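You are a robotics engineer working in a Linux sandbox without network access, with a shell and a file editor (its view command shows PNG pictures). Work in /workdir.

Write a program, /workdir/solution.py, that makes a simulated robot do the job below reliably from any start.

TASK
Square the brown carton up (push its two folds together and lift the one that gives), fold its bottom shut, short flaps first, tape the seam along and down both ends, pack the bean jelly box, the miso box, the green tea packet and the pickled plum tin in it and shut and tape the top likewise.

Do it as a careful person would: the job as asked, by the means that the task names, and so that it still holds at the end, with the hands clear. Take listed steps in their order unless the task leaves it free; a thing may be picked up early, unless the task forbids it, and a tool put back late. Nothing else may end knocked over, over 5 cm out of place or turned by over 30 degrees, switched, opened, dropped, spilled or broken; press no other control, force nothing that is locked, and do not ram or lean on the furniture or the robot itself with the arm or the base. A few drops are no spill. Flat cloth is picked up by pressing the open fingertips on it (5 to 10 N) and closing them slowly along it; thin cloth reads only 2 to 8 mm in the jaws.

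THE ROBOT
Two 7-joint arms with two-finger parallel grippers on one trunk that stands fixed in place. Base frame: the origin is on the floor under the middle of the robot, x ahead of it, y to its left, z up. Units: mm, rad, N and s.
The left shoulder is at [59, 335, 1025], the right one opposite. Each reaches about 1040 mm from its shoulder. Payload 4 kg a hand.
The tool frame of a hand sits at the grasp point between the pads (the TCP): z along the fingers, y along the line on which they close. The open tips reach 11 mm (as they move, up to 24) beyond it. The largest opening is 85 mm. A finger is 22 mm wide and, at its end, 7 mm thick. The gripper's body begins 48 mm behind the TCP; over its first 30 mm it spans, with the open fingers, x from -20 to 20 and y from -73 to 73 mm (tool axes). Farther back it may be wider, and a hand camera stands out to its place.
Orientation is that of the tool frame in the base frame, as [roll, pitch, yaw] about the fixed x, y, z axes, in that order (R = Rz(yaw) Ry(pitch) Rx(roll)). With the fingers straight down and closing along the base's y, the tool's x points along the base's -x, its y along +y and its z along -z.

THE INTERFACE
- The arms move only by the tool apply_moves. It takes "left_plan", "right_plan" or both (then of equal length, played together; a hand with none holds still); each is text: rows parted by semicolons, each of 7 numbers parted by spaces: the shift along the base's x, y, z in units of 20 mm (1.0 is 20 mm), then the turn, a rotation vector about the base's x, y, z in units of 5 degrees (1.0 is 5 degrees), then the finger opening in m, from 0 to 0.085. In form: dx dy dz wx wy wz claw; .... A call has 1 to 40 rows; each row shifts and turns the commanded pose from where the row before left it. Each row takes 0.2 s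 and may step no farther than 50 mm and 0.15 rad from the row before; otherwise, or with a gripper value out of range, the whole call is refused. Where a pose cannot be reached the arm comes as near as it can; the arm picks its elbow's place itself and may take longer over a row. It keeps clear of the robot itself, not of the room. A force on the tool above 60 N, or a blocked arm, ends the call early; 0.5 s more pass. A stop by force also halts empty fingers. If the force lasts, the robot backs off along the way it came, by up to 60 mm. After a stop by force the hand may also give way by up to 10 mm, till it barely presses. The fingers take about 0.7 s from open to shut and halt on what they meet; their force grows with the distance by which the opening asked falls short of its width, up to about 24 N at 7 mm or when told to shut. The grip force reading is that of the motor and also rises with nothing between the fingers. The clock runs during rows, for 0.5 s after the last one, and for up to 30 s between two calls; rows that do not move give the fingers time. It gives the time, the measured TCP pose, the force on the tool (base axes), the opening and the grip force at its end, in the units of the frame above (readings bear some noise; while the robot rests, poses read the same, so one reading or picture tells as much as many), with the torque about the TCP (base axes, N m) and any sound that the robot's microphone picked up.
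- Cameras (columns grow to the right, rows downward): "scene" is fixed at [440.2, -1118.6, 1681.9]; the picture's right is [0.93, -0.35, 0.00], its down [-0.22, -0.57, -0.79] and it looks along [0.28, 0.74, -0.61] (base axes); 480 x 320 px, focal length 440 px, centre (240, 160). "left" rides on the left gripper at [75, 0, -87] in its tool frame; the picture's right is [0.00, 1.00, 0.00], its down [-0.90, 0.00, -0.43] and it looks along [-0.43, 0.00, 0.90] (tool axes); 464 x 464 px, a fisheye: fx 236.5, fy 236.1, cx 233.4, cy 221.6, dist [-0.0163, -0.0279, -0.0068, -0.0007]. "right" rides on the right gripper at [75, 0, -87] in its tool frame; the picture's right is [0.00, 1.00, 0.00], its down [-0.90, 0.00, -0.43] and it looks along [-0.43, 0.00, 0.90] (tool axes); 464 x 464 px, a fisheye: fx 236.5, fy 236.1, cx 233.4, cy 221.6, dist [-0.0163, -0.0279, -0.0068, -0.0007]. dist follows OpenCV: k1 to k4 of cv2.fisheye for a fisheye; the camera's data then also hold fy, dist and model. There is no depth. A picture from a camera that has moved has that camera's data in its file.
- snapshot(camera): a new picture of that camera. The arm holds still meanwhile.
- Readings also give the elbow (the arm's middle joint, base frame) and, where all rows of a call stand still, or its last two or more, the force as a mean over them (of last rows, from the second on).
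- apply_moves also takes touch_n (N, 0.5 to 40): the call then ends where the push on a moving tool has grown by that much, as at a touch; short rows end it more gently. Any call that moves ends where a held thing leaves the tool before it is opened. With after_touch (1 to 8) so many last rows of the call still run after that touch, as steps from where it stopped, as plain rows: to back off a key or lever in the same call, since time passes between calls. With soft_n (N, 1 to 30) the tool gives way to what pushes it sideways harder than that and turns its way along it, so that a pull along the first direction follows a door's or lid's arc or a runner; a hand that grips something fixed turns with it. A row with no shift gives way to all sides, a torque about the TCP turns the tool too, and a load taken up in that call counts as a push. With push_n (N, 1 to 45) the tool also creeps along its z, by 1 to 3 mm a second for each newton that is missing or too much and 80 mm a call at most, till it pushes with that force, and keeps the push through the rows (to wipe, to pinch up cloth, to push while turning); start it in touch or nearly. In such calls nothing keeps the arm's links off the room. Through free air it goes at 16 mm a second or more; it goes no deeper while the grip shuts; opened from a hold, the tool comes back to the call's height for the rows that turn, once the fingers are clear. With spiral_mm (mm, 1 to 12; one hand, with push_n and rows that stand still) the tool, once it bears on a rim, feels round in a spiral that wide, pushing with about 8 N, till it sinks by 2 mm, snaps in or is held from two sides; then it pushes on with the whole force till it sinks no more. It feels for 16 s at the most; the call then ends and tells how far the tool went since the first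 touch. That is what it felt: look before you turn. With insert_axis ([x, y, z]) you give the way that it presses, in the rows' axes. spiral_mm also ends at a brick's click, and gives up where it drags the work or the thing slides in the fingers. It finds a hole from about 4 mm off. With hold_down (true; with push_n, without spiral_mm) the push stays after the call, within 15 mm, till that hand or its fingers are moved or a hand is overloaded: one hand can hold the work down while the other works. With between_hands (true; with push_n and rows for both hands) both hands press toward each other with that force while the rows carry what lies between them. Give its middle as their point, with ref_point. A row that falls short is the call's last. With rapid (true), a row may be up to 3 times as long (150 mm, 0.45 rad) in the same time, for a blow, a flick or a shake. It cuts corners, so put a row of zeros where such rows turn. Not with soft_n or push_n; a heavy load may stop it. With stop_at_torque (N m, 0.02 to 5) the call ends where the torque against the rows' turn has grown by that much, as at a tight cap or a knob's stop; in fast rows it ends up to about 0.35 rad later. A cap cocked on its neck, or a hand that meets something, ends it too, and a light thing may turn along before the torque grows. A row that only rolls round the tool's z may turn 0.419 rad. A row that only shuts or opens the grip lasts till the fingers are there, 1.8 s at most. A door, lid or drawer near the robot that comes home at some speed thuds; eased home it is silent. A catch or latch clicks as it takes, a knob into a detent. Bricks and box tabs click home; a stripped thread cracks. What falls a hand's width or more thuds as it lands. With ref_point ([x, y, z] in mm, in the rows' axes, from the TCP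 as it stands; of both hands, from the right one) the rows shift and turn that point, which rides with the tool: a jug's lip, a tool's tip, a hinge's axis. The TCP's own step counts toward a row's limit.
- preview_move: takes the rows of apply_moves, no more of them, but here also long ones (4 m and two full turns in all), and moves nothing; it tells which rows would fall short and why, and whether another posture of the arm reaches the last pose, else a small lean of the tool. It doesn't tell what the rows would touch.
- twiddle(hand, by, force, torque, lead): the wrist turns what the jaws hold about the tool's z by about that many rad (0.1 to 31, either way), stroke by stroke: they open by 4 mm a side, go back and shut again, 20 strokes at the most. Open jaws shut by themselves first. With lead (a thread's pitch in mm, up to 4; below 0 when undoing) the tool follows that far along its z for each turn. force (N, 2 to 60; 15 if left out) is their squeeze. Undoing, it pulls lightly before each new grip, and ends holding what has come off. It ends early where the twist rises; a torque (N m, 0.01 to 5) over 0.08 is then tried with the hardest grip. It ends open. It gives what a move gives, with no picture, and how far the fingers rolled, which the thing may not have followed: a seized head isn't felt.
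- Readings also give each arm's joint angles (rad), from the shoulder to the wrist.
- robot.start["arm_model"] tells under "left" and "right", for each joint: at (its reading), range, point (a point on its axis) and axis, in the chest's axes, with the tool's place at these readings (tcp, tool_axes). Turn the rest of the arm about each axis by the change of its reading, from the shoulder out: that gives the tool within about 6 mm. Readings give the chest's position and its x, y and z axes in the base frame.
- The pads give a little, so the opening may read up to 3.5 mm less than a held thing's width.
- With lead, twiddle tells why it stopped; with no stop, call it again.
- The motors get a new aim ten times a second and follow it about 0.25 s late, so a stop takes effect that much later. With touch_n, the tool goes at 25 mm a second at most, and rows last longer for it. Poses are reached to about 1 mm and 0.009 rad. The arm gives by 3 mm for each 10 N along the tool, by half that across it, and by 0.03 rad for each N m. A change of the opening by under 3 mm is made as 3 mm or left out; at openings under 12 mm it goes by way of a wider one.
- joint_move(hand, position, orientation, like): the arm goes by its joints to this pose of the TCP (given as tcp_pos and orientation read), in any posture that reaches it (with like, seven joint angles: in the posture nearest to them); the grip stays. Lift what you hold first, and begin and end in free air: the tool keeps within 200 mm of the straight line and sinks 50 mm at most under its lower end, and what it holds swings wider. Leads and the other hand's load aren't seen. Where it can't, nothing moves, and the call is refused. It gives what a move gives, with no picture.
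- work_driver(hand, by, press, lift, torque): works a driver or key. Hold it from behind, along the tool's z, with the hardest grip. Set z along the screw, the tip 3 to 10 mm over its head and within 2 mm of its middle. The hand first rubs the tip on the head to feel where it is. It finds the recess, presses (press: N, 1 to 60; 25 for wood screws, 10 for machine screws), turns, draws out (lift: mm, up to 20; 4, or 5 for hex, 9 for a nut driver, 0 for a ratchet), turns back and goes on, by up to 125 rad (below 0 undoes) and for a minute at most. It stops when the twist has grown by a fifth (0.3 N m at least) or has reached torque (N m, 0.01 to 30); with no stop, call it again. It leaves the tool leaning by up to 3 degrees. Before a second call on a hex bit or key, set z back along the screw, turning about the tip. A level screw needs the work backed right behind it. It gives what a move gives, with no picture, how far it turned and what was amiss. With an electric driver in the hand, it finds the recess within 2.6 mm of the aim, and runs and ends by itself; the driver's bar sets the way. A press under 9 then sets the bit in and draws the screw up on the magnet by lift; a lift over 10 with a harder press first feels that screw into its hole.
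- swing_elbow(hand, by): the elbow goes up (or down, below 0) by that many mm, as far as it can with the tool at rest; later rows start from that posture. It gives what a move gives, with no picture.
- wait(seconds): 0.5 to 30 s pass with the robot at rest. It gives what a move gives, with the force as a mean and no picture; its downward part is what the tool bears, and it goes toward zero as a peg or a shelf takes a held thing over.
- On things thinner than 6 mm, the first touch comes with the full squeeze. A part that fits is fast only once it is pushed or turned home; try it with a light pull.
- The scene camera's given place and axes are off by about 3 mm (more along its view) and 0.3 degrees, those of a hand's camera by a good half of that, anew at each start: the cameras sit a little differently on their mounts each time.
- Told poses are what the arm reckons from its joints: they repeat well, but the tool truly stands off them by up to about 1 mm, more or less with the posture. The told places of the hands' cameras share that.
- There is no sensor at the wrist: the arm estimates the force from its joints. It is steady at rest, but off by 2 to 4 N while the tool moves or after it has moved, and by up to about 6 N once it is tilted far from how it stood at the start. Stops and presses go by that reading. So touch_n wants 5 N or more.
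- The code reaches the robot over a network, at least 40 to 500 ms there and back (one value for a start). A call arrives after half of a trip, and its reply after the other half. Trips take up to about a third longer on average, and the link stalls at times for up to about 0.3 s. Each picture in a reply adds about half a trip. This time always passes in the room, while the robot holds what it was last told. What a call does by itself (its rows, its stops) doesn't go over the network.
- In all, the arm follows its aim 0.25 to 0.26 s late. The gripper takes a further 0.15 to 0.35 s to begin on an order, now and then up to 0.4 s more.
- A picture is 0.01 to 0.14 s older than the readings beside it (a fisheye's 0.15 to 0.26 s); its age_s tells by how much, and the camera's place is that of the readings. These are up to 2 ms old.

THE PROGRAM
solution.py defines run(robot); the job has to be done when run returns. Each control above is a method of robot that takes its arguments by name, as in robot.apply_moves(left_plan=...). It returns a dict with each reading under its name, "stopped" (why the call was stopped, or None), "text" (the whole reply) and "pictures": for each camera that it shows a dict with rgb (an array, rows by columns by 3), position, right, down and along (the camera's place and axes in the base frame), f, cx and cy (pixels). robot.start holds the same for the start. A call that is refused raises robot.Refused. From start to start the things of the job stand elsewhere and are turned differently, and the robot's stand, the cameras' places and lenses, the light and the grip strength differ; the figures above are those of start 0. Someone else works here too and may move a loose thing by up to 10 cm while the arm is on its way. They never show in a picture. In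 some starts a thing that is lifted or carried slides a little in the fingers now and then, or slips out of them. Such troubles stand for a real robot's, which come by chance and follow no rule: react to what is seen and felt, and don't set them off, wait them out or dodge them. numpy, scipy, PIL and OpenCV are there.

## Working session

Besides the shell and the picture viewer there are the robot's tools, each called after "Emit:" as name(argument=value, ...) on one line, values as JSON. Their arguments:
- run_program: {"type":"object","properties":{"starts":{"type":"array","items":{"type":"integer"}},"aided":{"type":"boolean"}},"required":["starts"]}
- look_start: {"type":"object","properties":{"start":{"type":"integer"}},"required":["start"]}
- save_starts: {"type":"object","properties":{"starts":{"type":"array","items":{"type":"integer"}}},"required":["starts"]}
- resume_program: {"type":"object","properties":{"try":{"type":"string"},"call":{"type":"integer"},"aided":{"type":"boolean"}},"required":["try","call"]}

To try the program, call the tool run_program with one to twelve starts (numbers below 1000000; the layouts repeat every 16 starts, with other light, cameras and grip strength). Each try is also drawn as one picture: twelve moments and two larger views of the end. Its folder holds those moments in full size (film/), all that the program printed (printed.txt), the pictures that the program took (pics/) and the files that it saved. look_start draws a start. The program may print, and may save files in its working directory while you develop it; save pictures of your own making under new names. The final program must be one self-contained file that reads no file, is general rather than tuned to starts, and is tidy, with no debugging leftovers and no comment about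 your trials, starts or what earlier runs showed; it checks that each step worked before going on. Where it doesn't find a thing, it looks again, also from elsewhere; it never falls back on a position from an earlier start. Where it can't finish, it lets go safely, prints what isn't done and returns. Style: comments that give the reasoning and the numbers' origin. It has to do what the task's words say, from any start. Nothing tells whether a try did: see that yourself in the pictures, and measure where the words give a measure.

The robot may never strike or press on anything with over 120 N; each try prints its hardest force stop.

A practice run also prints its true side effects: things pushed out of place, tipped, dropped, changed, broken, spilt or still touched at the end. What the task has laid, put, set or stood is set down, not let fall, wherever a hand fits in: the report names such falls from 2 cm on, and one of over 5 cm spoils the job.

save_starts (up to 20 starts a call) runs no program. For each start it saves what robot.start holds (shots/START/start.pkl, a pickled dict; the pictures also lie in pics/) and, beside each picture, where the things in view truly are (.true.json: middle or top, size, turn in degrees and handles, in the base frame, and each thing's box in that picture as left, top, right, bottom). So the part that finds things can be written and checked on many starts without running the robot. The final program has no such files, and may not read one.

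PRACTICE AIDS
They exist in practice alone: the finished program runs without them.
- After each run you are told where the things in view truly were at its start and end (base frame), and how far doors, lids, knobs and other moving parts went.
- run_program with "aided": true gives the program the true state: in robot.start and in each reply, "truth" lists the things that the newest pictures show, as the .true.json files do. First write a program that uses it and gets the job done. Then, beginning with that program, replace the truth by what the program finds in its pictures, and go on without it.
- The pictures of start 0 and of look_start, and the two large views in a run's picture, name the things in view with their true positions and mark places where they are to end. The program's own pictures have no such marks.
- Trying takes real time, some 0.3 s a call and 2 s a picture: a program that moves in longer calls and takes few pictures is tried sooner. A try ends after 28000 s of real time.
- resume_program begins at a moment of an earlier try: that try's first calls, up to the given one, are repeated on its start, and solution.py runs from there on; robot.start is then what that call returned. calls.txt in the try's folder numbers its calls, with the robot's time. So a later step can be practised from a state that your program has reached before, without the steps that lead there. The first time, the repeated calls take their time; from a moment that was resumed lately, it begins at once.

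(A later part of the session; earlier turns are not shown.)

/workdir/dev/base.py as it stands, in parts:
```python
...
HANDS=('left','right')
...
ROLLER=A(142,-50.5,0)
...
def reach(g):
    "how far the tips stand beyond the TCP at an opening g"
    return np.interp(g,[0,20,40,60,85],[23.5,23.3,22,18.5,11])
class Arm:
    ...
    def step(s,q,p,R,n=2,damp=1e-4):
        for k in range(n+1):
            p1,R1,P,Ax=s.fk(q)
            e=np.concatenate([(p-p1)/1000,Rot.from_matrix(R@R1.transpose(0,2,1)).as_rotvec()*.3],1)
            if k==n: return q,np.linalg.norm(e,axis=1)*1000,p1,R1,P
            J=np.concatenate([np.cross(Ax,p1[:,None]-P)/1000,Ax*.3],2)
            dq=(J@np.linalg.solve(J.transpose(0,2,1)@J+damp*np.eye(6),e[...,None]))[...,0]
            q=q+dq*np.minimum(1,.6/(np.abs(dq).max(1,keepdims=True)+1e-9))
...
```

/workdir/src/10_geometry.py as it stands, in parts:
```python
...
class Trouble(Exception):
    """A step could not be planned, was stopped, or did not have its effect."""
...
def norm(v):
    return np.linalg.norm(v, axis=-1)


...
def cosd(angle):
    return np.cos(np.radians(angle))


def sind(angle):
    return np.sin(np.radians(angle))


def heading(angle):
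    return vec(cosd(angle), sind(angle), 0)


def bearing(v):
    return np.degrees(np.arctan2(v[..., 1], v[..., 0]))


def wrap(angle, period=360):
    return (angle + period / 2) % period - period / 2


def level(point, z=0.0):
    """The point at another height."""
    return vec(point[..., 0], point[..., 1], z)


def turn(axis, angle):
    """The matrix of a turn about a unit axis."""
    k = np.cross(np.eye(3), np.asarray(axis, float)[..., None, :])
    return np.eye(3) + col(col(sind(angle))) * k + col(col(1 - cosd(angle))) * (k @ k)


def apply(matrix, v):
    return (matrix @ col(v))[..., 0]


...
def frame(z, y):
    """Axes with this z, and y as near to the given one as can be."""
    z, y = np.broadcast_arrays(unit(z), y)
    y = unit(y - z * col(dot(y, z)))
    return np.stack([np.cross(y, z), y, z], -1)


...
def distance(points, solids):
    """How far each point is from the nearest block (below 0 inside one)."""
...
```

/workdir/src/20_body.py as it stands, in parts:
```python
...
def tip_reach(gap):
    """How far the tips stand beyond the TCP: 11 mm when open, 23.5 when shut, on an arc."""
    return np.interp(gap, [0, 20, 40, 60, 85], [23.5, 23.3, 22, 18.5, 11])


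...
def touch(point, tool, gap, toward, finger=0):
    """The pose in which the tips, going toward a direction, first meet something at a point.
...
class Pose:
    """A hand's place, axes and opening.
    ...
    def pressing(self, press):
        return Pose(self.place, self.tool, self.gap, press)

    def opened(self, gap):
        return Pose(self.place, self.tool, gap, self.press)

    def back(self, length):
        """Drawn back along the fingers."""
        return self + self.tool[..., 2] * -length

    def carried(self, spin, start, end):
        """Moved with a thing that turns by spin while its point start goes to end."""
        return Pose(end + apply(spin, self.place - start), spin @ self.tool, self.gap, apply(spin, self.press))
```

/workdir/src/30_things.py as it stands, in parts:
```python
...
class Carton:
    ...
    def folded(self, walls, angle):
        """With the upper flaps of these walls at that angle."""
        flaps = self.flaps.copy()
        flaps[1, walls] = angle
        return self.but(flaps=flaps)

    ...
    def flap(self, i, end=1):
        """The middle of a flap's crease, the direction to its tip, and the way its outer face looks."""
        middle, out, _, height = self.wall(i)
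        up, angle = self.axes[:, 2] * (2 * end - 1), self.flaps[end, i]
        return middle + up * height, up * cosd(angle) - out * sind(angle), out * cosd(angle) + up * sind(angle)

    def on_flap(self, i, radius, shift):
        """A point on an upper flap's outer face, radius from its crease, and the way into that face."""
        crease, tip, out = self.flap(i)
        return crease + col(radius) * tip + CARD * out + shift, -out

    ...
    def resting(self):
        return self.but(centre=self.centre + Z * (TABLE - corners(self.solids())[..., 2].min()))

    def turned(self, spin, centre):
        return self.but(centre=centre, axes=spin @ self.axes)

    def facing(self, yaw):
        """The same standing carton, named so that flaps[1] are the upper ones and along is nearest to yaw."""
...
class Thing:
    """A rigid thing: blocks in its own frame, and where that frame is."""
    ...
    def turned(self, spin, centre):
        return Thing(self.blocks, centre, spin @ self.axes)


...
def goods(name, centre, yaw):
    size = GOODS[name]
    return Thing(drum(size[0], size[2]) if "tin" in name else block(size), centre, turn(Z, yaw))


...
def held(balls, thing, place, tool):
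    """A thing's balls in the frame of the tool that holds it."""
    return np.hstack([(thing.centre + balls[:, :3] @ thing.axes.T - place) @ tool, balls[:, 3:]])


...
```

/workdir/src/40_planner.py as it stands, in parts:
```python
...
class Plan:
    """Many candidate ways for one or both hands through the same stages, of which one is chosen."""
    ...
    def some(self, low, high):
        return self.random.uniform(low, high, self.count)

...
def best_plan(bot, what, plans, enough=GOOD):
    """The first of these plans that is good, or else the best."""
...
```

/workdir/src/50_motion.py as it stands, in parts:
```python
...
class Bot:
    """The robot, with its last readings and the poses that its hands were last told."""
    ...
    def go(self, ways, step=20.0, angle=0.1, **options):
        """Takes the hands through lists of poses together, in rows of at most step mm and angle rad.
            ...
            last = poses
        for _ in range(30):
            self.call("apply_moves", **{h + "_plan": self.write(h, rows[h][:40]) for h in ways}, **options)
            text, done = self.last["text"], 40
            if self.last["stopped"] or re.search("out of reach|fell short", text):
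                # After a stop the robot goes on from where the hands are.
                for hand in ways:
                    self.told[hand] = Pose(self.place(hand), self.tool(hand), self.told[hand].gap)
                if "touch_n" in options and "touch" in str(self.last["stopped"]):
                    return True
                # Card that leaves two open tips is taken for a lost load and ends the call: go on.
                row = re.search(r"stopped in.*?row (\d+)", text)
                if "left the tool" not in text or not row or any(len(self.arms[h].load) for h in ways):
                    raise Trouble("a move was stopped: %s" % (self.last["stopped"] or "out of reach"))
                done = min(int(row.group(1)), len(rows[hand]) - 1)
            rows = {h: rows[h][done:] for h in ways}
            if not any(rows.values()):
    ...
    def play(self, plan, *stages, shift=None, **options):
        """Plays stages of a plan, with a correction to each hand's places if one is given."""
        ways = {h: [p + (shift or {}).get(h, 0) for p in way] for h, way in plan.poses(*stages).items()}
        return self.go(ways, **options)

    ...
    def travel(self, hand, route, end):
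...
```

```bash
cd /workdir/src && sed -i 's/if "touch_n" in options and "touch" in str(self.last\["stopped"\]):/if "as much as was asked" in text:/' 50_motion.py && cat > 70_plans.py <<'E'


# ---------------------------------------------------------------------------------------
# The ways of doing each step. around(carton) gives all the blocks with the carton like that.
# ---------------------------------------------------------------------------------------

CAMERA = np.array([75.0, 0.0, -87.0])


def plan_look(bot, hand, target, solids, gap, near=(380, 480), azimuth=None, lean=(20, 55), seed=0):
    """A pose from which the hand's camera sees a point, by default from the hand's own side.

    The fingers hide the lower half of the picture, so they, not the lens, point at the target.
    """
    plan = Plan(250, seed)
    if azimuth is None:
        home = bearing(bot.arms[hand].shoulder - target)
        azimuth = sorted((home, home - SIDE[hand] * 70))
    tool, away = aim(plan.some(*azimuth), plan.some(*lean), plan.some(-180, 180)), plan.some(*near)
    plan.add("look", solids, **{hand: Pose(target - tool[..., 2] * col(away) - tool @ CAMERA, tool, gap)})
    return plan


def plan_slide(hand, carton, goal, around):
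    """Two open tips push the flat carton's far edge till it lies at goal."""
    plan, gap = Plan(200), 80
    along, _, far = carton.axes.T
    tool = turn(along, plan.some(-5, 30)) @ frame(-Z, along * col(plan.any(-1, 1)))
    edge = level(carton.centre + far * (HIGH / 2 + FLAP), 0)
    pose = touch(edge, tool, gap, -far)
    pose = pose + Z * col(TABLE + 1.5 + touch(0 * Z, tool, gap, -Z).place[:, 2] - pose.place[:, 2])
    end = pose.carried(goal.axes @ carton.axes.T, carton.centre, goal.centre)
    plan.add("start", around(carton), **{hand: pose + far * 15 + Z * 110})
    plan.add("down", around(carton), **{hand: pose + far * 15})
    plan.add("push", around(carton), **{hand: pose})
    plan.add("push", around(goal), **{hand: end})
    plan.add("leave", around(goal), **{hand: end + far * 12})
    plan.add("leave", around(goal), **{hand: end + far * 12 + Z * 130})
    return plan


def plan_squaring(carton, slide, around):
    """The left hand backs the left fold, the right hand pushes the right fold and lifts it.

    Flat, the right fold's hinge lies 5.4 mm above the left one's, and this is the push's only
    lever: so the left tips bear as low as they can, and a right tip's edge just above that hinge.
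    The creases spring back by 50 degrees, so the carton is taken past square to its limit of 135.
    Meanwhile it slides to the right by slide mm, as it then leans out over the left fold.
    """
    plan, gap = Plan(500), 36
    along, _, far = carton.axes.T
    rising = lambda skew: Z * sind(skew) - along * cosd(skew)
    floor = lambda skew: carton.wall(0)[0] - along * np.interp(skew, (25, 75), (0, slide))

    def state(skew, least=0):
        return carton.but(skew=skew, centre=floor(max(skew, least)) + rising(skew) * WIDE / 2)

    tilt = {h: plan.some(-58, 58) for h in HANDS}
    spot = {h: far * col(plan.some(-32, 32)) for h in HANDS}
    left = turn(along, tilt["left"]) @ frame(-Z, along) @ turn(Z, plan.any(0, 90, 180, 270))
    finger, later = plan.any(-1, 1), plan.some(20, 45)
    right = turn(along, tilt["right"]) @ frame(-Z, -along * col(finger))
    plan.cost = {h: np.abs(tilt[h]) / 250 + norm(spot[h]) / 300 for h in HANDS}

    def stop(skew, press=0):
        tool = turn(far, -(7 + (later - 7) * np.interp(skew, (40, 60), (0, 1)))) @ left
        pose = touch(floor(skew) + along * LONG / 2 + spot["left"], tool, 0, -along)
        rise = TABLE + (0.3 if skew < 30 else 2) + touch(0 * Z, tool, 0, -Z).place[:, 2] - pose.place[:, 2]
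        face = (CARD - rise * cosd(skew)) / sind(skew) if skew > 50 else 0
        return (pose + Z * col(rise) + along * col(face)).pressing(-along * press)

    def lift(skew, press=0, least=0):
        # From 45 degrees on, the outer finger slips down the wall till the inner one bears on the top.
        tool = turn(far, np.interp(skew, (40, 45, 90, 135), (15, 45, 45, 22.5))) @ right
        point = floor(max(skew, least)) - along * LONG / 2 + spot["right"]
        if skew <= 40:
            point, into = point + rising(skew) * WIDE + Z * 1.2, along
        else:
            into = along * sind(skew) + Z * cosd(skew)
            point = point + rising(skew) * (WIDE - np.interp(skew, (45, 90, 135), (10, 22.3, 18.2))) - into * CARD
        way = along if skew < 80 and not least else -rising(skew)
        return touch(point, tool, gap, into, finger).pressing(way * press)

    flat = around(carton)
    plan.add("start", flat, left=stop(2) + along * 10 + Z * 110, right=lift(2) - along * 10 + Z * 110)
    plan.add("down", flat, left=stop(2) + along * 10 + Z * 8, right=lift(2) - along * 10 + Z * 8)
    plan.add("low", flat, left=stop(2) + along * 10, right=lift(2) - along * 10)
    plan.add("squeeze", flat, left=stop(2, 14), right=lift(2, 14))
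    for stage, steps in (("crack", ((4, 14), (6, 14), (9, 14), (12, 14), (16, 13), (20, 12), (25, 10))),
                         ("raise", ((32, 8), (40, 6), (45, 3), (52, 2), (60, 2), (68, 2), (76, 2)))):
        for skew, press in steps:
            plan.add(stage, around(state(skew)), left=stop(skew, press), right=lift(skew, press))
    for skew, press in ((84, 3), (91, 6), (97, 8)):
        plan.add("raise", around(state(skew)), left=stop(skew), right=lift(skew, press))
    # Pressed down by its corner, the carton stays put without the left hand.
    away = stop(97).back(60) + along * 25 + Z * 30
    plan.add("let go", around(state(97)), left=away)
    plan.add("let go", around(state(97)), left=away + Z * 130)
    for skew, press in ((105, 6), (115, 6), (125, 6), (135, 6)):
        plan.add("beyond", around(state(skew)), right=lift(skew, press))
    plan.add("beyond", around(state(135)), right=lift(135).pressing(-rising(135) * 6 + rising(225) * 16))
    for skew in (135, 125, 115, 105, 95, 86):
        plan.add("beyond", around(state(skew)), right=lift(skew, 4, 75))
    plan.result = state(85)
    plan.add("leave", around(plan.result), right=lift(86, 0, 75).back(45))
    plan.add("leave", around(plan.result), right=lift(86, 0, 75).back(90) + Z * 50)
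    return plan


def plan_quarter_turn(carton, axis, sense, driver, yaw, spot, around):
    """Both hands take the carton by two opposite walls and turn it by 90 degrees about axis.

    axis points to the left hand's wall. The driver's two open tips turn the carton; the other
    hand is just a pivot with one corner of its shut tips, so it may come from wherever it can.
    The carton is also turned about the upright by yaw, and set down at spot.
    """
    plan, gap = Plan(500), 60
    half = (LONG if abs(axis @ carton.axes[:, 0]) > 0.7 else WIDE) / 2 + CARD
    spin = lambda t: turn(Z, yaw * t) @ turn(axis, 90 * sense * t)
    plan.result = carton.turned(spin(1), spot).resting()
    states = [carton.turned(spin(t), carton.centre + (plan.result.centre - carton.centre) * t).resting()
              for t in np.linspace(0, 1, 10)]
    states = [state.but(centre=state.centre + Z * 28) for state in states]

    out, slant, begin = axis * SIDE[driver], plan.some(30, 62), plan.some(-85, -5)
    radial = apply(turn(axis, sense * begin), Z)
    tool = frame(-out * col(cosd(slant)) - radial * col(sind(slant)), np.cross(out, radial) * col(plan.any(-1, 1)))
    drive = touch(carton.centre + out * half, tool, gap, -out)
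    off, follow = plan.some(-65, 65), plan.some(0, 1)
    pivot_tool = aim(bearing(-out) + off + yaw * (1 - follow) / 2, plan.some(30, 80), plan.some(-180, 180))
    plan.cost = {driver: np.abs(slant - 45) / 200, OTHER[driver]: np.abs(off) / 400}

    def hands(state, t, press=0, clear=0, lift=0):
        now = turn(Z, yaw * t) @ out
        pivot = touch(state.centre - now * half, turn(Z, yaw * t * follow) @ pivot_tool, 0, now)
        return {driver: (drive.carried(spin(t), carton.centre, state.centre) + now * clear + Z * lift).pressing(-now * press),
                OTHER[driver]: (pivot - now * clear + Z * lift).pressing(now * press)}

    plan.add("start", around(carton), **hands(carton, 0, clear=70, lift=70))
    plan.add("near", around(carton), **hands(carton, 0, clear=22))
    plan.add("take", around(carton), **hands(carton, 0, press=7))
    for state, t in zip(states, np.linspace(0, 1, 10)):
        plan.add("turn", around(state), **hands(state, t, press=7))
    plan.add("set", around(plan.result), **{h: p.pressing(p.press - Z * 3) for h, p in hands(plan.result, 1, 7).items()})
    plan.add("set", around(plan.result), **hands(plan.result, 1, clear=12))
    plan.add("leave", around(plan.result), **hands(plan.result, 1, clear=70, lift=90))
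    return plan


def plan_drag(hand, carton, goal, wall, around):
    """One hand pinches the upright flap of a wall and draws the standing carton to goal."""
    plan, gap = Plan(200), 30
    crease, _, out = carton.flap(wall)
    edge, lean = np.cross(Z, out), plan.some(-50, 50)
    shift = plan.some(-0.5, 0.5) * carton.wall(wall)[2]
    tool = turn(out, lean) @ frame(-Z, out * col(plan.any(-1, 1)))
    pose = Pose(crease + Z * (FLAP - 14) + out * CARD / 2 + edge * col(shift), tool, gap)
    plan.cost = {hand: np.abs(lean) / 250 + np.abs(shift) / 400}
    plan.add("start", around(carton), **{hand: pose.back(50) + Z * 45})
    plan.add("near", around(carton), **{hand: pose})
    yaw = wrap(bearing(goal.axes[:, 0]) - bearing(carton.axes[:, 0]))
    for t in np.linspace(0, 1, 7):
        state = carton.turned(turn(Z, yaw * t), carton.centre + (goal.centre - carton.centre) * t)
        now = pose.carried(turn(Z, yaw * t), carton.centre, state.centre)
        plan.add("drag", around(state), **{hand: now.pressing(Z * 3)})
    plan.add("set", around(goal), **{hand: now})
    plan.add("leave", around(goal), **{hand: now.back(50) + Z * 65})
    plan.result = goal
    return plan


def plan_short_flaps(carton, holder, wall, around):
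    """Both short flaps go down at once, so that the pushes cancel; then the holder spans both.

    Let go, a flap springs back by 74 degrees and would jam the long flaps. Shut, the two
    flaps' tips are 68 mm apart, so the open fingers (85 mm) rest on one each.
    """
    plan, helper, other_wall = Plan(600), OTHER[holder], (wall + 2) % 4
    across, out = carton.axes[:, 1], carton.wall(wall)[1]
    mine, theirs = plan.some(12, 36), plan.some(-5, 28)
    sideways, pitch, finger = plan.some(-8, 24), plan.some(-22, 25), plan.any(-1, 1)
    upright = turn(np.cross(Z, across), sideways * SIDE[holder]) @ frame(-Z, out * col(finger))
    helper_tool = aim(bearing(-out) + plan.some(-70, 70), plan.some(15, 65), plan.some(-180, 180))
    radius, grasp = plan.some(40, 55), LONG / 2 - 42.5
    plan.cost = {holder: np.maximum(-pitch, 0) / 150 + np.abs(sideways) / 300, helper: (55 - radius) / 150}

    def hands(angle, helper_angle, gap=0):
        state = carton.folded(wall, angle).folded(other_wall, helper_angle)
        tool = turn(np.cross(Z, out), pitch * np.interp(angle, (30, 90), (1, 0))) @ upright
        # A hand that leans over the flap meets its edge first: it then aims for a point near that edge.
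        point, into = state.on_flap(wall, grasp - 3.6 * (angle > 70), across * col(mine * SIDE[holder]))
        hold = touch(point, tool, 0, into)
        if angle >= 90:
            point = state.on_flap(wall, grasp - TIP_THICK / 2, across * col(mine * SIDE[holder]))[0]
            hold = touch(point, tool, gap, -Z, finger)
        point, into = state.on_flap(other_wall, radius, across * col(theirs * SIDE[helper]))
        return around(state), {holder: hold, helper: touch(point, helper_tool, 0, into)}

    solids, poses = hands(0, 0)
    clear = {holder: out, helper: -out}
    plan.add("start", solids, **{h: p + clear[h] * 35 + Z * 75 for h, p in poses.items()})
    plan.add("near", solids, **{h: p + clear[h] * 15 for h, p in poses.items()})
    for angle in (0, 12, 25, 38, 51, 64, 77, 90):
        solids, poses = hands(angle, angle)
        plan.add("fold", solids, **{h: p.pressing(-Z * 2 * angle / 90) for h, p in poses.items()})
    # The helper's flap dips, so that the holder's free finger passes over its edge.
    for gap in (0, 14, 28, 42, 56, 70, 85):
        solids, poses = hands(91, 101, gap)
        plan.add("span", solids, **{h: p.pressing(-Z * 2) for h, p in poses.items()})
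    plan.result = carton.folded([1, 3], 91)
    poses = hands(91, 91, 85)[1]
    plan.add("leave", around(plan.result), **{helper: poses[helper] + Z * 8})
    plan.add("leave", around(plan.result), **{helper: poses[helper].back(90) + Z * 70})
    return plan


def plan_rise(hand, pose, around, carton):
    """A hand that rests on the carton comes off it."""
    plan = Plan(60)
    plan.add("start", around(carton), **{hand: pose})
    plan.add("leave", around(carton), **{hand: pose + Z * 25})
    plan.add("leave", around(carton), **{hand: pose.back(col(plan.some(20, 90))) + Z * col(plan.some(60, 90))})
    return plan


HOLD = 15.0     # aimed this far below the top, a hand presses with about 20 N; the four flaps push back with 14


def plan_long_flap(hand, carton, around):
    """A hand folds the long flap on its side and presses it down.

    The left hand will then spread its fingers aslant over the seam to hold both flaps, near the
    end where the tape arrives last: so it keeps their line level and 35 degrees or more off the seam.
    """
    plan, wall = Plan(500), 2 if hand == "left" else 0
    along, across, _ = carton.axes.T
    out = across * SIDE[hand]
    if hand == "left":
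        off, finger = plan.some(35, 62), plan.any(-1, 1)
        tool, shift = aim(bearing(out) + off, plan.some(28, 66), 90 - 90 * finger), plan.some(-32, -10)
    else:
        off = plan.some(-62, 62)
        tool, shift = aim(bearing(out) + off, plan.some(25, 66), plan.some(-180, 180)), plan.some(-25, 60)
    plan.cost = {hand: np.abs(off) / 400}

    def push(angle):
        point, into = carton.folded(wall, angle).on_flap(wall, 54, along * col(shift))
        return touch(point, tool, 0, into)

    plan.add("start", around(carton), **{hand: push(0) + out * 45 + Z * 50})
    plan.add("near", around(carton), **{hand: push(0) + out * 15})
    for angle in (0, 15, 30, 45, 60, 75, 90):
        plan.result = carton.folded(wall, angle)
        plan.add("fold", around(plan.result), **{hand: push(angle).pressing(-Z * np.interp(angle, (45, 90), (0, 4)))})
    plan.add("press", around(plan.result), **{hand: push(90).pressing(-Z * HOLD)})
    shut = around(carton.folded([0, 2], 90))
    if hand == "left":
        # The finger that is farther from the seam stays where it is, the other one goes over.
        point = push(90).place + apply(tool, vec(0, -finger * TIP_THICK / 2, tip_reach(0)))
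        spread = lambda gap: Pose(point - apply(tool, vec(0, -finger * (gap + TIP_THICK) / 2, tip_reach(gap))), tool, gap)
        for gap in (0, 15, 30, 45, 62):
            plan.add("spread", shut, left=spread(gap))
        plan.add("hold", shut, left=spread(62).pressing(-Z * HOLD))
    else:
        plan.add("leave", shut, right=push(90) + Z * 20)
        plan.add("leave", shut, right=push(90).back(110) + Z * 70)
    return plan


def plan_brace(carton, pose, around, ahead):
    """The left hand gets off the seam and presses on the left flap, clear of the gun's way (ahead)."""
    plan = Plan(200)
    along, across, _ = carton.axes.T
    tool = turn(Z, plan.some(-40, 10)) @ pose.tool
    point, into = carton.on_flap(2, plan.some(14, 24), along * col(plan.some(-45, 45)))
    brace = touch(point, tool, 0, into)
    plan.add("start", around(carton), left=pose)
    plan.add("lift", around(carton), left=pose + Z * 18)
    plan.add("move", around(carton), left=brace + Z * 18)
    plan.add("press", np.vstack([around(carton), ahead]), left=brace.pressing(-Z * HOLD))
    return plan


def gun_grip(slant):
    """The tool's place and axes in the gun's frame, the fingers slant degrees off the handle.

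    The pads resist only 0.28 N m about their closing line, so they hold the handle near the roll.
    """
    return np.array([-48.0, HANDLE_Y, 0.0]), frame(vec(cosd(slant), 0, -sind(slant)), -Y)


def plan_gun(gun, grip, solids):
    """Down to the gun as it lies and up with it; or, backward, putting it down."""
    plan = Plan(1)
    pose = Pose(gun.centre + gun.axes @ grip[0], gun.axes @ grip[1], 50)
    plan.add("start", solids, right=pose.back(30) + Z * 150)
    plan.add("near", solids, right=pose.back(30) + Z * 15)
    plan.add("on", solids, right=pose)
    plan.add("up", solids, right=pose + Z * 25)
    plan.add("up", solids, right=pose + Z * 170)
    return plan


TAB = 48.0      # how far the tape runs down each end


def plan_tape(carton, grip, around, cut=True):
    """The roller goes up the far end, along the seam and down the near end, where the blade cuts.

    The handle leans toward the way of travel. On the near end it must lean by 45 degrees or more
    to keep roll and blade off the card; set upright again, the blade swings through the tape.
    """
    plan, solids = Plan(80), around(carton)
    far, end = carton.axes[:, 0], LONG / 2 + CARD
    top = carton.centre + Z * (HIGH / 2 + CARD)
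    first, middle, last = plan.some(-25, 2), plan.some(0, 30), plan.some(49, 56)
    plan.cost = {"right": np.abs(first + 12) / 200}

    def add(stage, point, normal, lean, press=0.0, off=0.0):
        nose = -Z * col(cosd(lean)) + far * col(sind(lean))
        side = far * col(cosd(lean)) + Z * col(sind(lean))
        axes = np.stack([nose, side, np.cross(nose, side)], -1)
        out = Z * cosd(normal) + far * sind(normal)
        place = top + point + out * (ROLLER_RADIUS + off) + axes @ (grip[0] - ROLLER)
        plan.add(stage, solids, right=Pose(place, axes @ grip[1], 0, -out * press))

    add("start", far * end + Z * 40, 90, first, off=45)
    add("near", far * end - Z * TAB, 90, first, off=22)
    add("stick", far * end - Z * TAB, 90, first, 12)
    add("on", far * end - Z * 6, 90, first, 12)
    for normal in (68, 45, 22, 0):
        add("on", far * (end - 2) - Z, normal, first, 8 + normal / 25)
    add("on", far * 28, 0, middle, 8)
    add("along", -far * 60, 0, last, 8)
    for normal in (0, -22, -45, -68):
        add("along" if normal == 0 else "off", -far * (end - 2) - Z, normal, last, 8 - normal / 25)
    add("off", -far * end - Z * 6, -90, last, 12)
    add("off", -far * end - Z * TAB, -90, last, 12)
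    add("cut", -far * end - Z * TAB, -90, last, off=3)
    add("cut", -far * end - Z * (TAB + 22), -90, last, off=14)
    add("cut", -far * end - Z * (TAB + 24), -90, last * 0 + 24, 4, off=10)
    add("leave", -far * end - Z * (TAB + 20), -90, last * 0 + 26, off=45)
    add("leave", -far * end + Z * 20, -90, last * 0 + 26, off=60)
    return plan


# Two stacks, one in each half of the carton: the hand fits in only along the carton's middle line.
# Both stay under the short flaps (88 mm above the floor), and the lower one leaves room for a flap to dip.
PACKING = (("miso box", -1), ("green tea packet", 1), ("bean jelly box", -1), ("pickled plum tin", 1))


def plan_pack(hand, name, thing, carton, foot, solids_at_tray, solids):
    """A hand takes a thing by its long sides and stands it in the carton with the middle of its foot at foot."""
    plan, size = Plan(400), np.array(GOODS[name], float)
    along, across, _ = carton.axes.T
    gap = size[1] + 18
    lean = plan.some(0, 32) * plan.any(0, 1, 1)
    # In the thing's frame: the hand leans along its length, the camera on the upper side.
    tool = aim(180, lean)
    tips = vec(plan.some(-10, 10) * ("tin" not in name), 0, size[2] / 2 - min(22, size[2] - 11))
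    local = Pose(tips - tool[..., 2] * tip_reach(size[1]), tool, gap)
    yaw = bearing(thing.axes[:, 0]) + (plan.some(-180, 180) if "tin" in name else plan.any(0, 180))
    take = local.carried(turn(Z, yaw), 0 * Z, thing.centre)
    final = bearing(along) + plan.any(0, 180) + plan.some(-6, 6)
    centre = foot + Z * size[2] / 2
    put = local.carried(turn(Z, final), 0 * Z, centre)
    plan.cost = {hand: lean / 200 + np.abs(tips[:, 0]) / 100 + np.abs(wrap(final - bearing(along), 180)) / 60}

    over = carton.centre[2] + HIGH / 2 + FLAP + size[2] / 2 + 22
    start, end = level(thing.centre, over), level(centre, over)
    swing = wrap(final - yaw) + 360 * plan.any(0, 0, 0, -1, 1)
    swing = np.where(np.abs(swing) > 250, wrap(swing), swing)
    tilt = turn(np.cross(Z, heading(plan.some(0, 360))), plan.some(0, 16))  # aloft it may tilt, for reach
    plan.add("start", solids_at_tray, **{hand: take + Z * 110})
    plan.add("near", solids_at_tray, **{hand: take})
    plan.add("lift", solids_at_tray, **{hand: take + Z * 45})
    for t in np.linspace(0, 1, 5):
        aloft = local.carried(tilt @ turn(Z, yaw + swing * t), 0 * Z, start + (end - start) * t)
        plan.add("carry", solids, **{hand: aloft.opened(size[1])})
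    plan.add("in", solids, **{hand: put.opened(size[1]) + Z * (over - centre[2] - 55)})
    plan.add("in", solids, **{hand: put.opened(size[1]) + Z * 12})
    plan.add("down", solids, **{hand: put.opened(size[1] + 9)})
    plan.add("leave", solids, **{hand: put.opened(size[1] + 9) + Z * (over - centre[2] - 55)})
    plan.add("leave", solids, **{hand: aloft.opened(size[1] + 9)})
    plan.result = goods(name, centre, bearing(along))
    return plan
E
cat > 80_job.py <<'E'


# ---------------------------------------------------------------------------------------
# The job
# ---------------------------------------------------------------------------------------

class Job:
    def __init__(self, robot):
        self.bot = Bot(robot)
        self.room = self.carton = self.gun = self.tray = self.spot = self.seam = None
        self.goods, self.packed = {}, {}

    def around(self, carton=None, without=()):
        """Everything that can be bumped into. Things that are to stay untouched count 4 mm larger."""
        things = {"gun": self.gun, "tray": self.tray, **self.goods}
        carton = carton or self.carton
        inside = [thing.turned(carton.axes, carton.centre + carton.axes @ thing.centre).solids() for thing in self.packed.values()]
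        return np.vstack([self.room.table, self.room.rest, carton.solids(), *inside]
                         + [thing.solids(4) for name, thing in things.items() if name not in without])

    def prepare(self, what, plans, moved, without=()):
        """Plans a step and goes to its start; there it looks again, as things may have been moved meanwhile."""
        for _ in range(4):
            plan = best_plan(self.bot, what, plans())
            self.bot.begin(plan, self.around(without=without))
            if not moved():
                return plan
        raise Trouble("things kept moving before I could %s" % what)

    def stand_back(self, hand, without=()):
        """Takes a hand out of the other one's way, to where it sees the carton."""
        solids = self.around(without=without)
        looks = (plan_look(self.bot, hand, self.carton.centre, solids, self.bot.told[hand].gap, seed=k) for k in range(3))
        self.bot.begin(best_plan(self.bot, "stand back", looks), solids)

    def choose_spot(self):
        """Where the standing carton is worked on, and which way its seam runs.

        It has to stand on the table, clear of tray and gun, within both arms' reach; and the right
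        wrist's straight way of 510 mm while taping has to stay in the ring that the wrist can reach.
        """
        room, arms = self.room, self.bot.arms
        depth, left, seam = (a.ravel() for a in np.meshgrid(np.arange(80, 260, 10), np.arange(-1300, -200, 10), np.arange(-40, 21, 4)))
        centre = room.corner + room.deep * col(depth) + room.leftward * col(left)
        far, across = heading(seam), heading(seam + 90)
        outline = centre[:, None] + np.stack([far * a * LONG / 2 + across * b * WIDE / 2
                                              for a in (-1, 0, 1) for b in (-1, 0, 1)], 1)
        wrist = [centre + far * a - across * 268 + Z * z - arms["right"].shoulder
                 for a, z in ((200, 450), (-200, 480), (-360, 290))]
        span = {h: norm(level(centre - arms[h].shoulder)) for h in HANDS}
        scores = np.array([(room.depth(outline).min(1) + 5) / 15, (distance(outline, self.tray.solids()).min(1) - 15) / 35,
                           (distance(outline + Z * 30, self.gun.solids()).min(1) - 30) / 50,
                           (REACH[1] - norm(wrist[0])) / 40, (np.minimum(norm(wrist[1]), norm(wrist[2])) - REACH[0]) / 70])
        merit = np.minimum(scores.min(0), 1) - np.maximum(span["left"], span["right"] - 80) / 300 - np.abs(seam + 15) / 150
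        self.spot, self.seam = centre[merit.argmax()], float(seam[merit.argmax()])

    def bring_within_reach(self):
        """Where both hands can't get at the flat carton's folds, it is slid toward the table's edge."""
        far = self.carton.axes[:, 2]
        for shift, yaw in ((0, 0), (50, 0), (90, 0), (90, 12), (90, -12), (130, 0), (130, 12), (130, -12)):
            goal = self.carton.turned(turn(Z, yaw), self.carton.centre - far * shift)
            if shift and self.room.depth(goal.centre) < 70:
                continue
            try:
                best_plan(self.bot, "square the carton", self.squarings(goal), PASSABLE + 0.2)
            except Trouble:
                continue
            if shift:
                hand = min(HANDS, key=lambda h: norm(self.bot.arms[h].shoulder - self.carton.centre))
                self.stand_back(OTHER[hand])
                plan = self.prepare("slide the carton", lambda: [plan_slide(hand, self.carton, goal, self.around)], self.see_carton)
                self.bot.play(plan, "down")
                self.bot.play(plan, "push", step=8)
                self.bot.play(plan, "leave")
                self.carton = goal
                self.see_carton()
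            return
        raise Trouble("both hands can't get at the carton's folds")

    def squarings(self, carton):
        # Leaning over at 135 degrees, the left wall must pass above the tray and what is on it.
        fold = carton.wall(0)[0] + carton.axes[:, 0] * LONG / 2
        free = distance(fold + carton.axes[:, 2] * col(np.linspace(-127, 127, 9)), self.tray.solids()).min()
        return (plan_squaring(carton, slide, self.around) for slide in np.clip(np.array([75, 120, 45]) - free, 0, 110))

    def square(self):
        bot = self.bot
        for higher in (0, 1.5, -1.5):
            plan = self.prepare("square the carton", lambda: self.squarings(self.carton), self.see_carton)
            bot.play(plan, "down")
            bot.play(plan, "low", step=4)
            # Heights count to a millimetre here, so the arms' own small misses are made up for.
            shift = {h: Z * (bot.told[h].place[2] - bot.place(h)[2]) for h in HANDS}
            shift["right"] = shift["right"] + Z * higher
            bot.play(plan, "squeeze", shift=shift, step=3)
            flat = norm(bot.place("left") - bot.place("right"))
            bot.play(plan, "crack", shift=shift, step=3)
            # Opened by 25 degrees, the folds are 8 mm nearer to each other.
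            if flat - norm(bot.place("left") - bot.place("right")) > 4:
                break
            bot.go({h: way[::-1] for h, way in plan.poses("start", "down", "low", "squeeze", "crack").items()}, step=8)
        else:
            raise Trouble("the carton's fold did not give")
        bot.play(plan, "raise", step=7, angle=0.06)
        bot.play(plan, "let go", step=25)
        bot.play(plan, "beyond", step=8)
        bot.play(plan, "leave")
        self.carton = plan.result
        self.see_carton()
        if abs(self.carton.skew - 90) > 14:
            raise Trouble("the carton did not stay square")

    def quarter_turn(self, index, end=None):
        """Turns the carton about one of its axes (by index), so that its end (+1 or -1), if given, comes up."""
        def plans():
            carton = self.carton
            axis = carton.axes[:, index] * np.sign(carton.axes[:, index] @ heading(self.room.yaw / 2 + 90))
            senses = [s for s in (1, -1) if end is None or (turn(axis, 90 * s) @ carton.axes[:, 2])[2] * end > 0]
            drivers = sorted(HANDS, key=lambda h: norm(self.bot.arms[h].shoulder - carton.centre))
            wanted = wrap(self.seam + 90 - bearing(axis))
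            for yaw, spot in ((np.clip(wanted, -25, 25), self.spot), (0, carton.centre)):
                for driver, sense in itertools.product(drivers, senses):
                    yield plan_quarter_turn(carton, axis, sense, driver, yaw, spot, self.around)

        plan = self.prepare("turn the carton", plans, self.see_carton)
        self.bot.play(plan, "near")
        self.bot.play(plan, "take", step=5)
        self.bot.play(plan, "turn", step=12, angle=0.07)
        self.bot.play(plan, "set", step=5)
        self.bot.play(plan, "leave")
        self.carton = plan.result
        self.see_carton()

    def put_in_place(self):
        """Draws the standing carton to the spot, its seam the right way."""
        def plans():
            for yaw in sorted((self.seam, self.seam + 180), key=lambda a: abs(wrap(a - bearing(self.carton.axes[:, 0])))):
                spin = turn(Z, yaw - bearing(self.carton.axes[:, 0]))
                goal = self.carton.turned(spin, level(self.spot, self.carton.centre[2]))
                for wall in sorted(range(4), key=lambda i: norm(self.carton.wall(i)[0] - self.bot.arms[hand].shoulder) + 100 * (i % 2)):
                    yield plan_drag(hand, self.carton, goal, wall, self.around)

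        for _ in range(3):
            self.carton = self.carton.facing(self.seam)
            if norm(level(self.carton.centre - self.spot)) < 14 and abs(bearing(self.carton.axes[:, 0]) - self.seam) < 5:
                return
            hand = min(HANDS, key=lambda h: norm(self.bot.arms[h].shoulder - self.spot))
            self.stand_back(OTHER[hand])
            plan = self.prepare("move the carton", plans, self.see_carton)
            self.bot.play(plan, "near", step=12)
            self.bot.grip(**{hand: 0})
            self.bot.go({hand: [p.opened(0) for p in plan.poses("drag", "set")[hand]]}, step=12, angle=0.07)
            self.bot.grip(**{hand: 30})
            self.bot.play(plan, "leave")
            self.carton = plan.result
            self.see_carton()
        raise Trouble("the carton would not go to its place")

    def shut(self):
        """Folds the upper flaps, short ones first, and leaves the left hand holding them."""
        bot = self.bot
        holders = sorted(HANDS, key=lambda h: norm(bot.arms[h].shoulder - self.carton.centre))
        plan = self.prepare("fold the short flaps", lambda: (plan_short_flaps(self.carton, holder, wall, self.around)
                                                            for holder in holders for wall in (1, 3)), self.see_carton)
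        holder = max(HANDS, key=lambda h: plan.ways[h][-1].gap)
        bot.play(plan, "near")
        bot.play(plan, "fold", step=7)
        bot.play(plan, "span", step=5)
        bot.play(plan, "leave", step=12)
        self.carton = plan.result
        folds = {}
        for hand in (OTHER[holder], holder):
            if hand == holder:
                bot.go({hand: [bot.told[hand] + Z * 30, bot.told[hand].back(60) + Z * 60]})
            folds[hand] = best_plan(bot, "fold a long flap", [plan_long_flap(hand, self.carton, self.around)])
            bot.begin(folds[hand], self.around())
            bot.play(folds[hand], "near")
            bot.play(folds[hand], "fold", "press", step=7)
            self.carton = folds[hand].result
        bot.play(folds["left"], "spread", "hold", step=5)
        bot.play(folds["right"], "leave")
        self.holding = folds["left"].poses("spread")["left"][-1]

    def tape(self):
        bot, arm = self.bot, self.bot.arms["right"]
        around = lambda carton: self.around(carton, ["gun"])
        grips = sorted((gun_grip(a) for a in (60, 50, 70)), key=lambda g: 0)
        grip = grips[0]
        fetch = self.prepare("take the tape gun", lambda: [plan_gun(self.gun, grip, self.around())], self.see_gun)
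        bot.play(fetch, "near")
        bot.play(fetch, "on", step=8)
        bot.grip(right=0)
        arm.load = held(GUN_BALLS, self.gun, bot.place("right"), bot.tool("right"))
        bot.go({"right": [p.opened(0) for p in fetch.poses("up")["right"]]}, step=10)
        grip = self.see_grip(grip)
        arm.load = held(GUN_BALLS, Thing(None, 0 * Z, np.eye(3)), *grip)
        plan = best_plan(bot, "tape the seam", [plan_tape(self.carton, grip, self.around_without_gun, )])
        bot.begin(plan, around(self.carton))
        bot.play(plan, "near")
        bot.play(plan, "stick", "on", step=6, angle=0.05)
E
```

```text
(no output)
```

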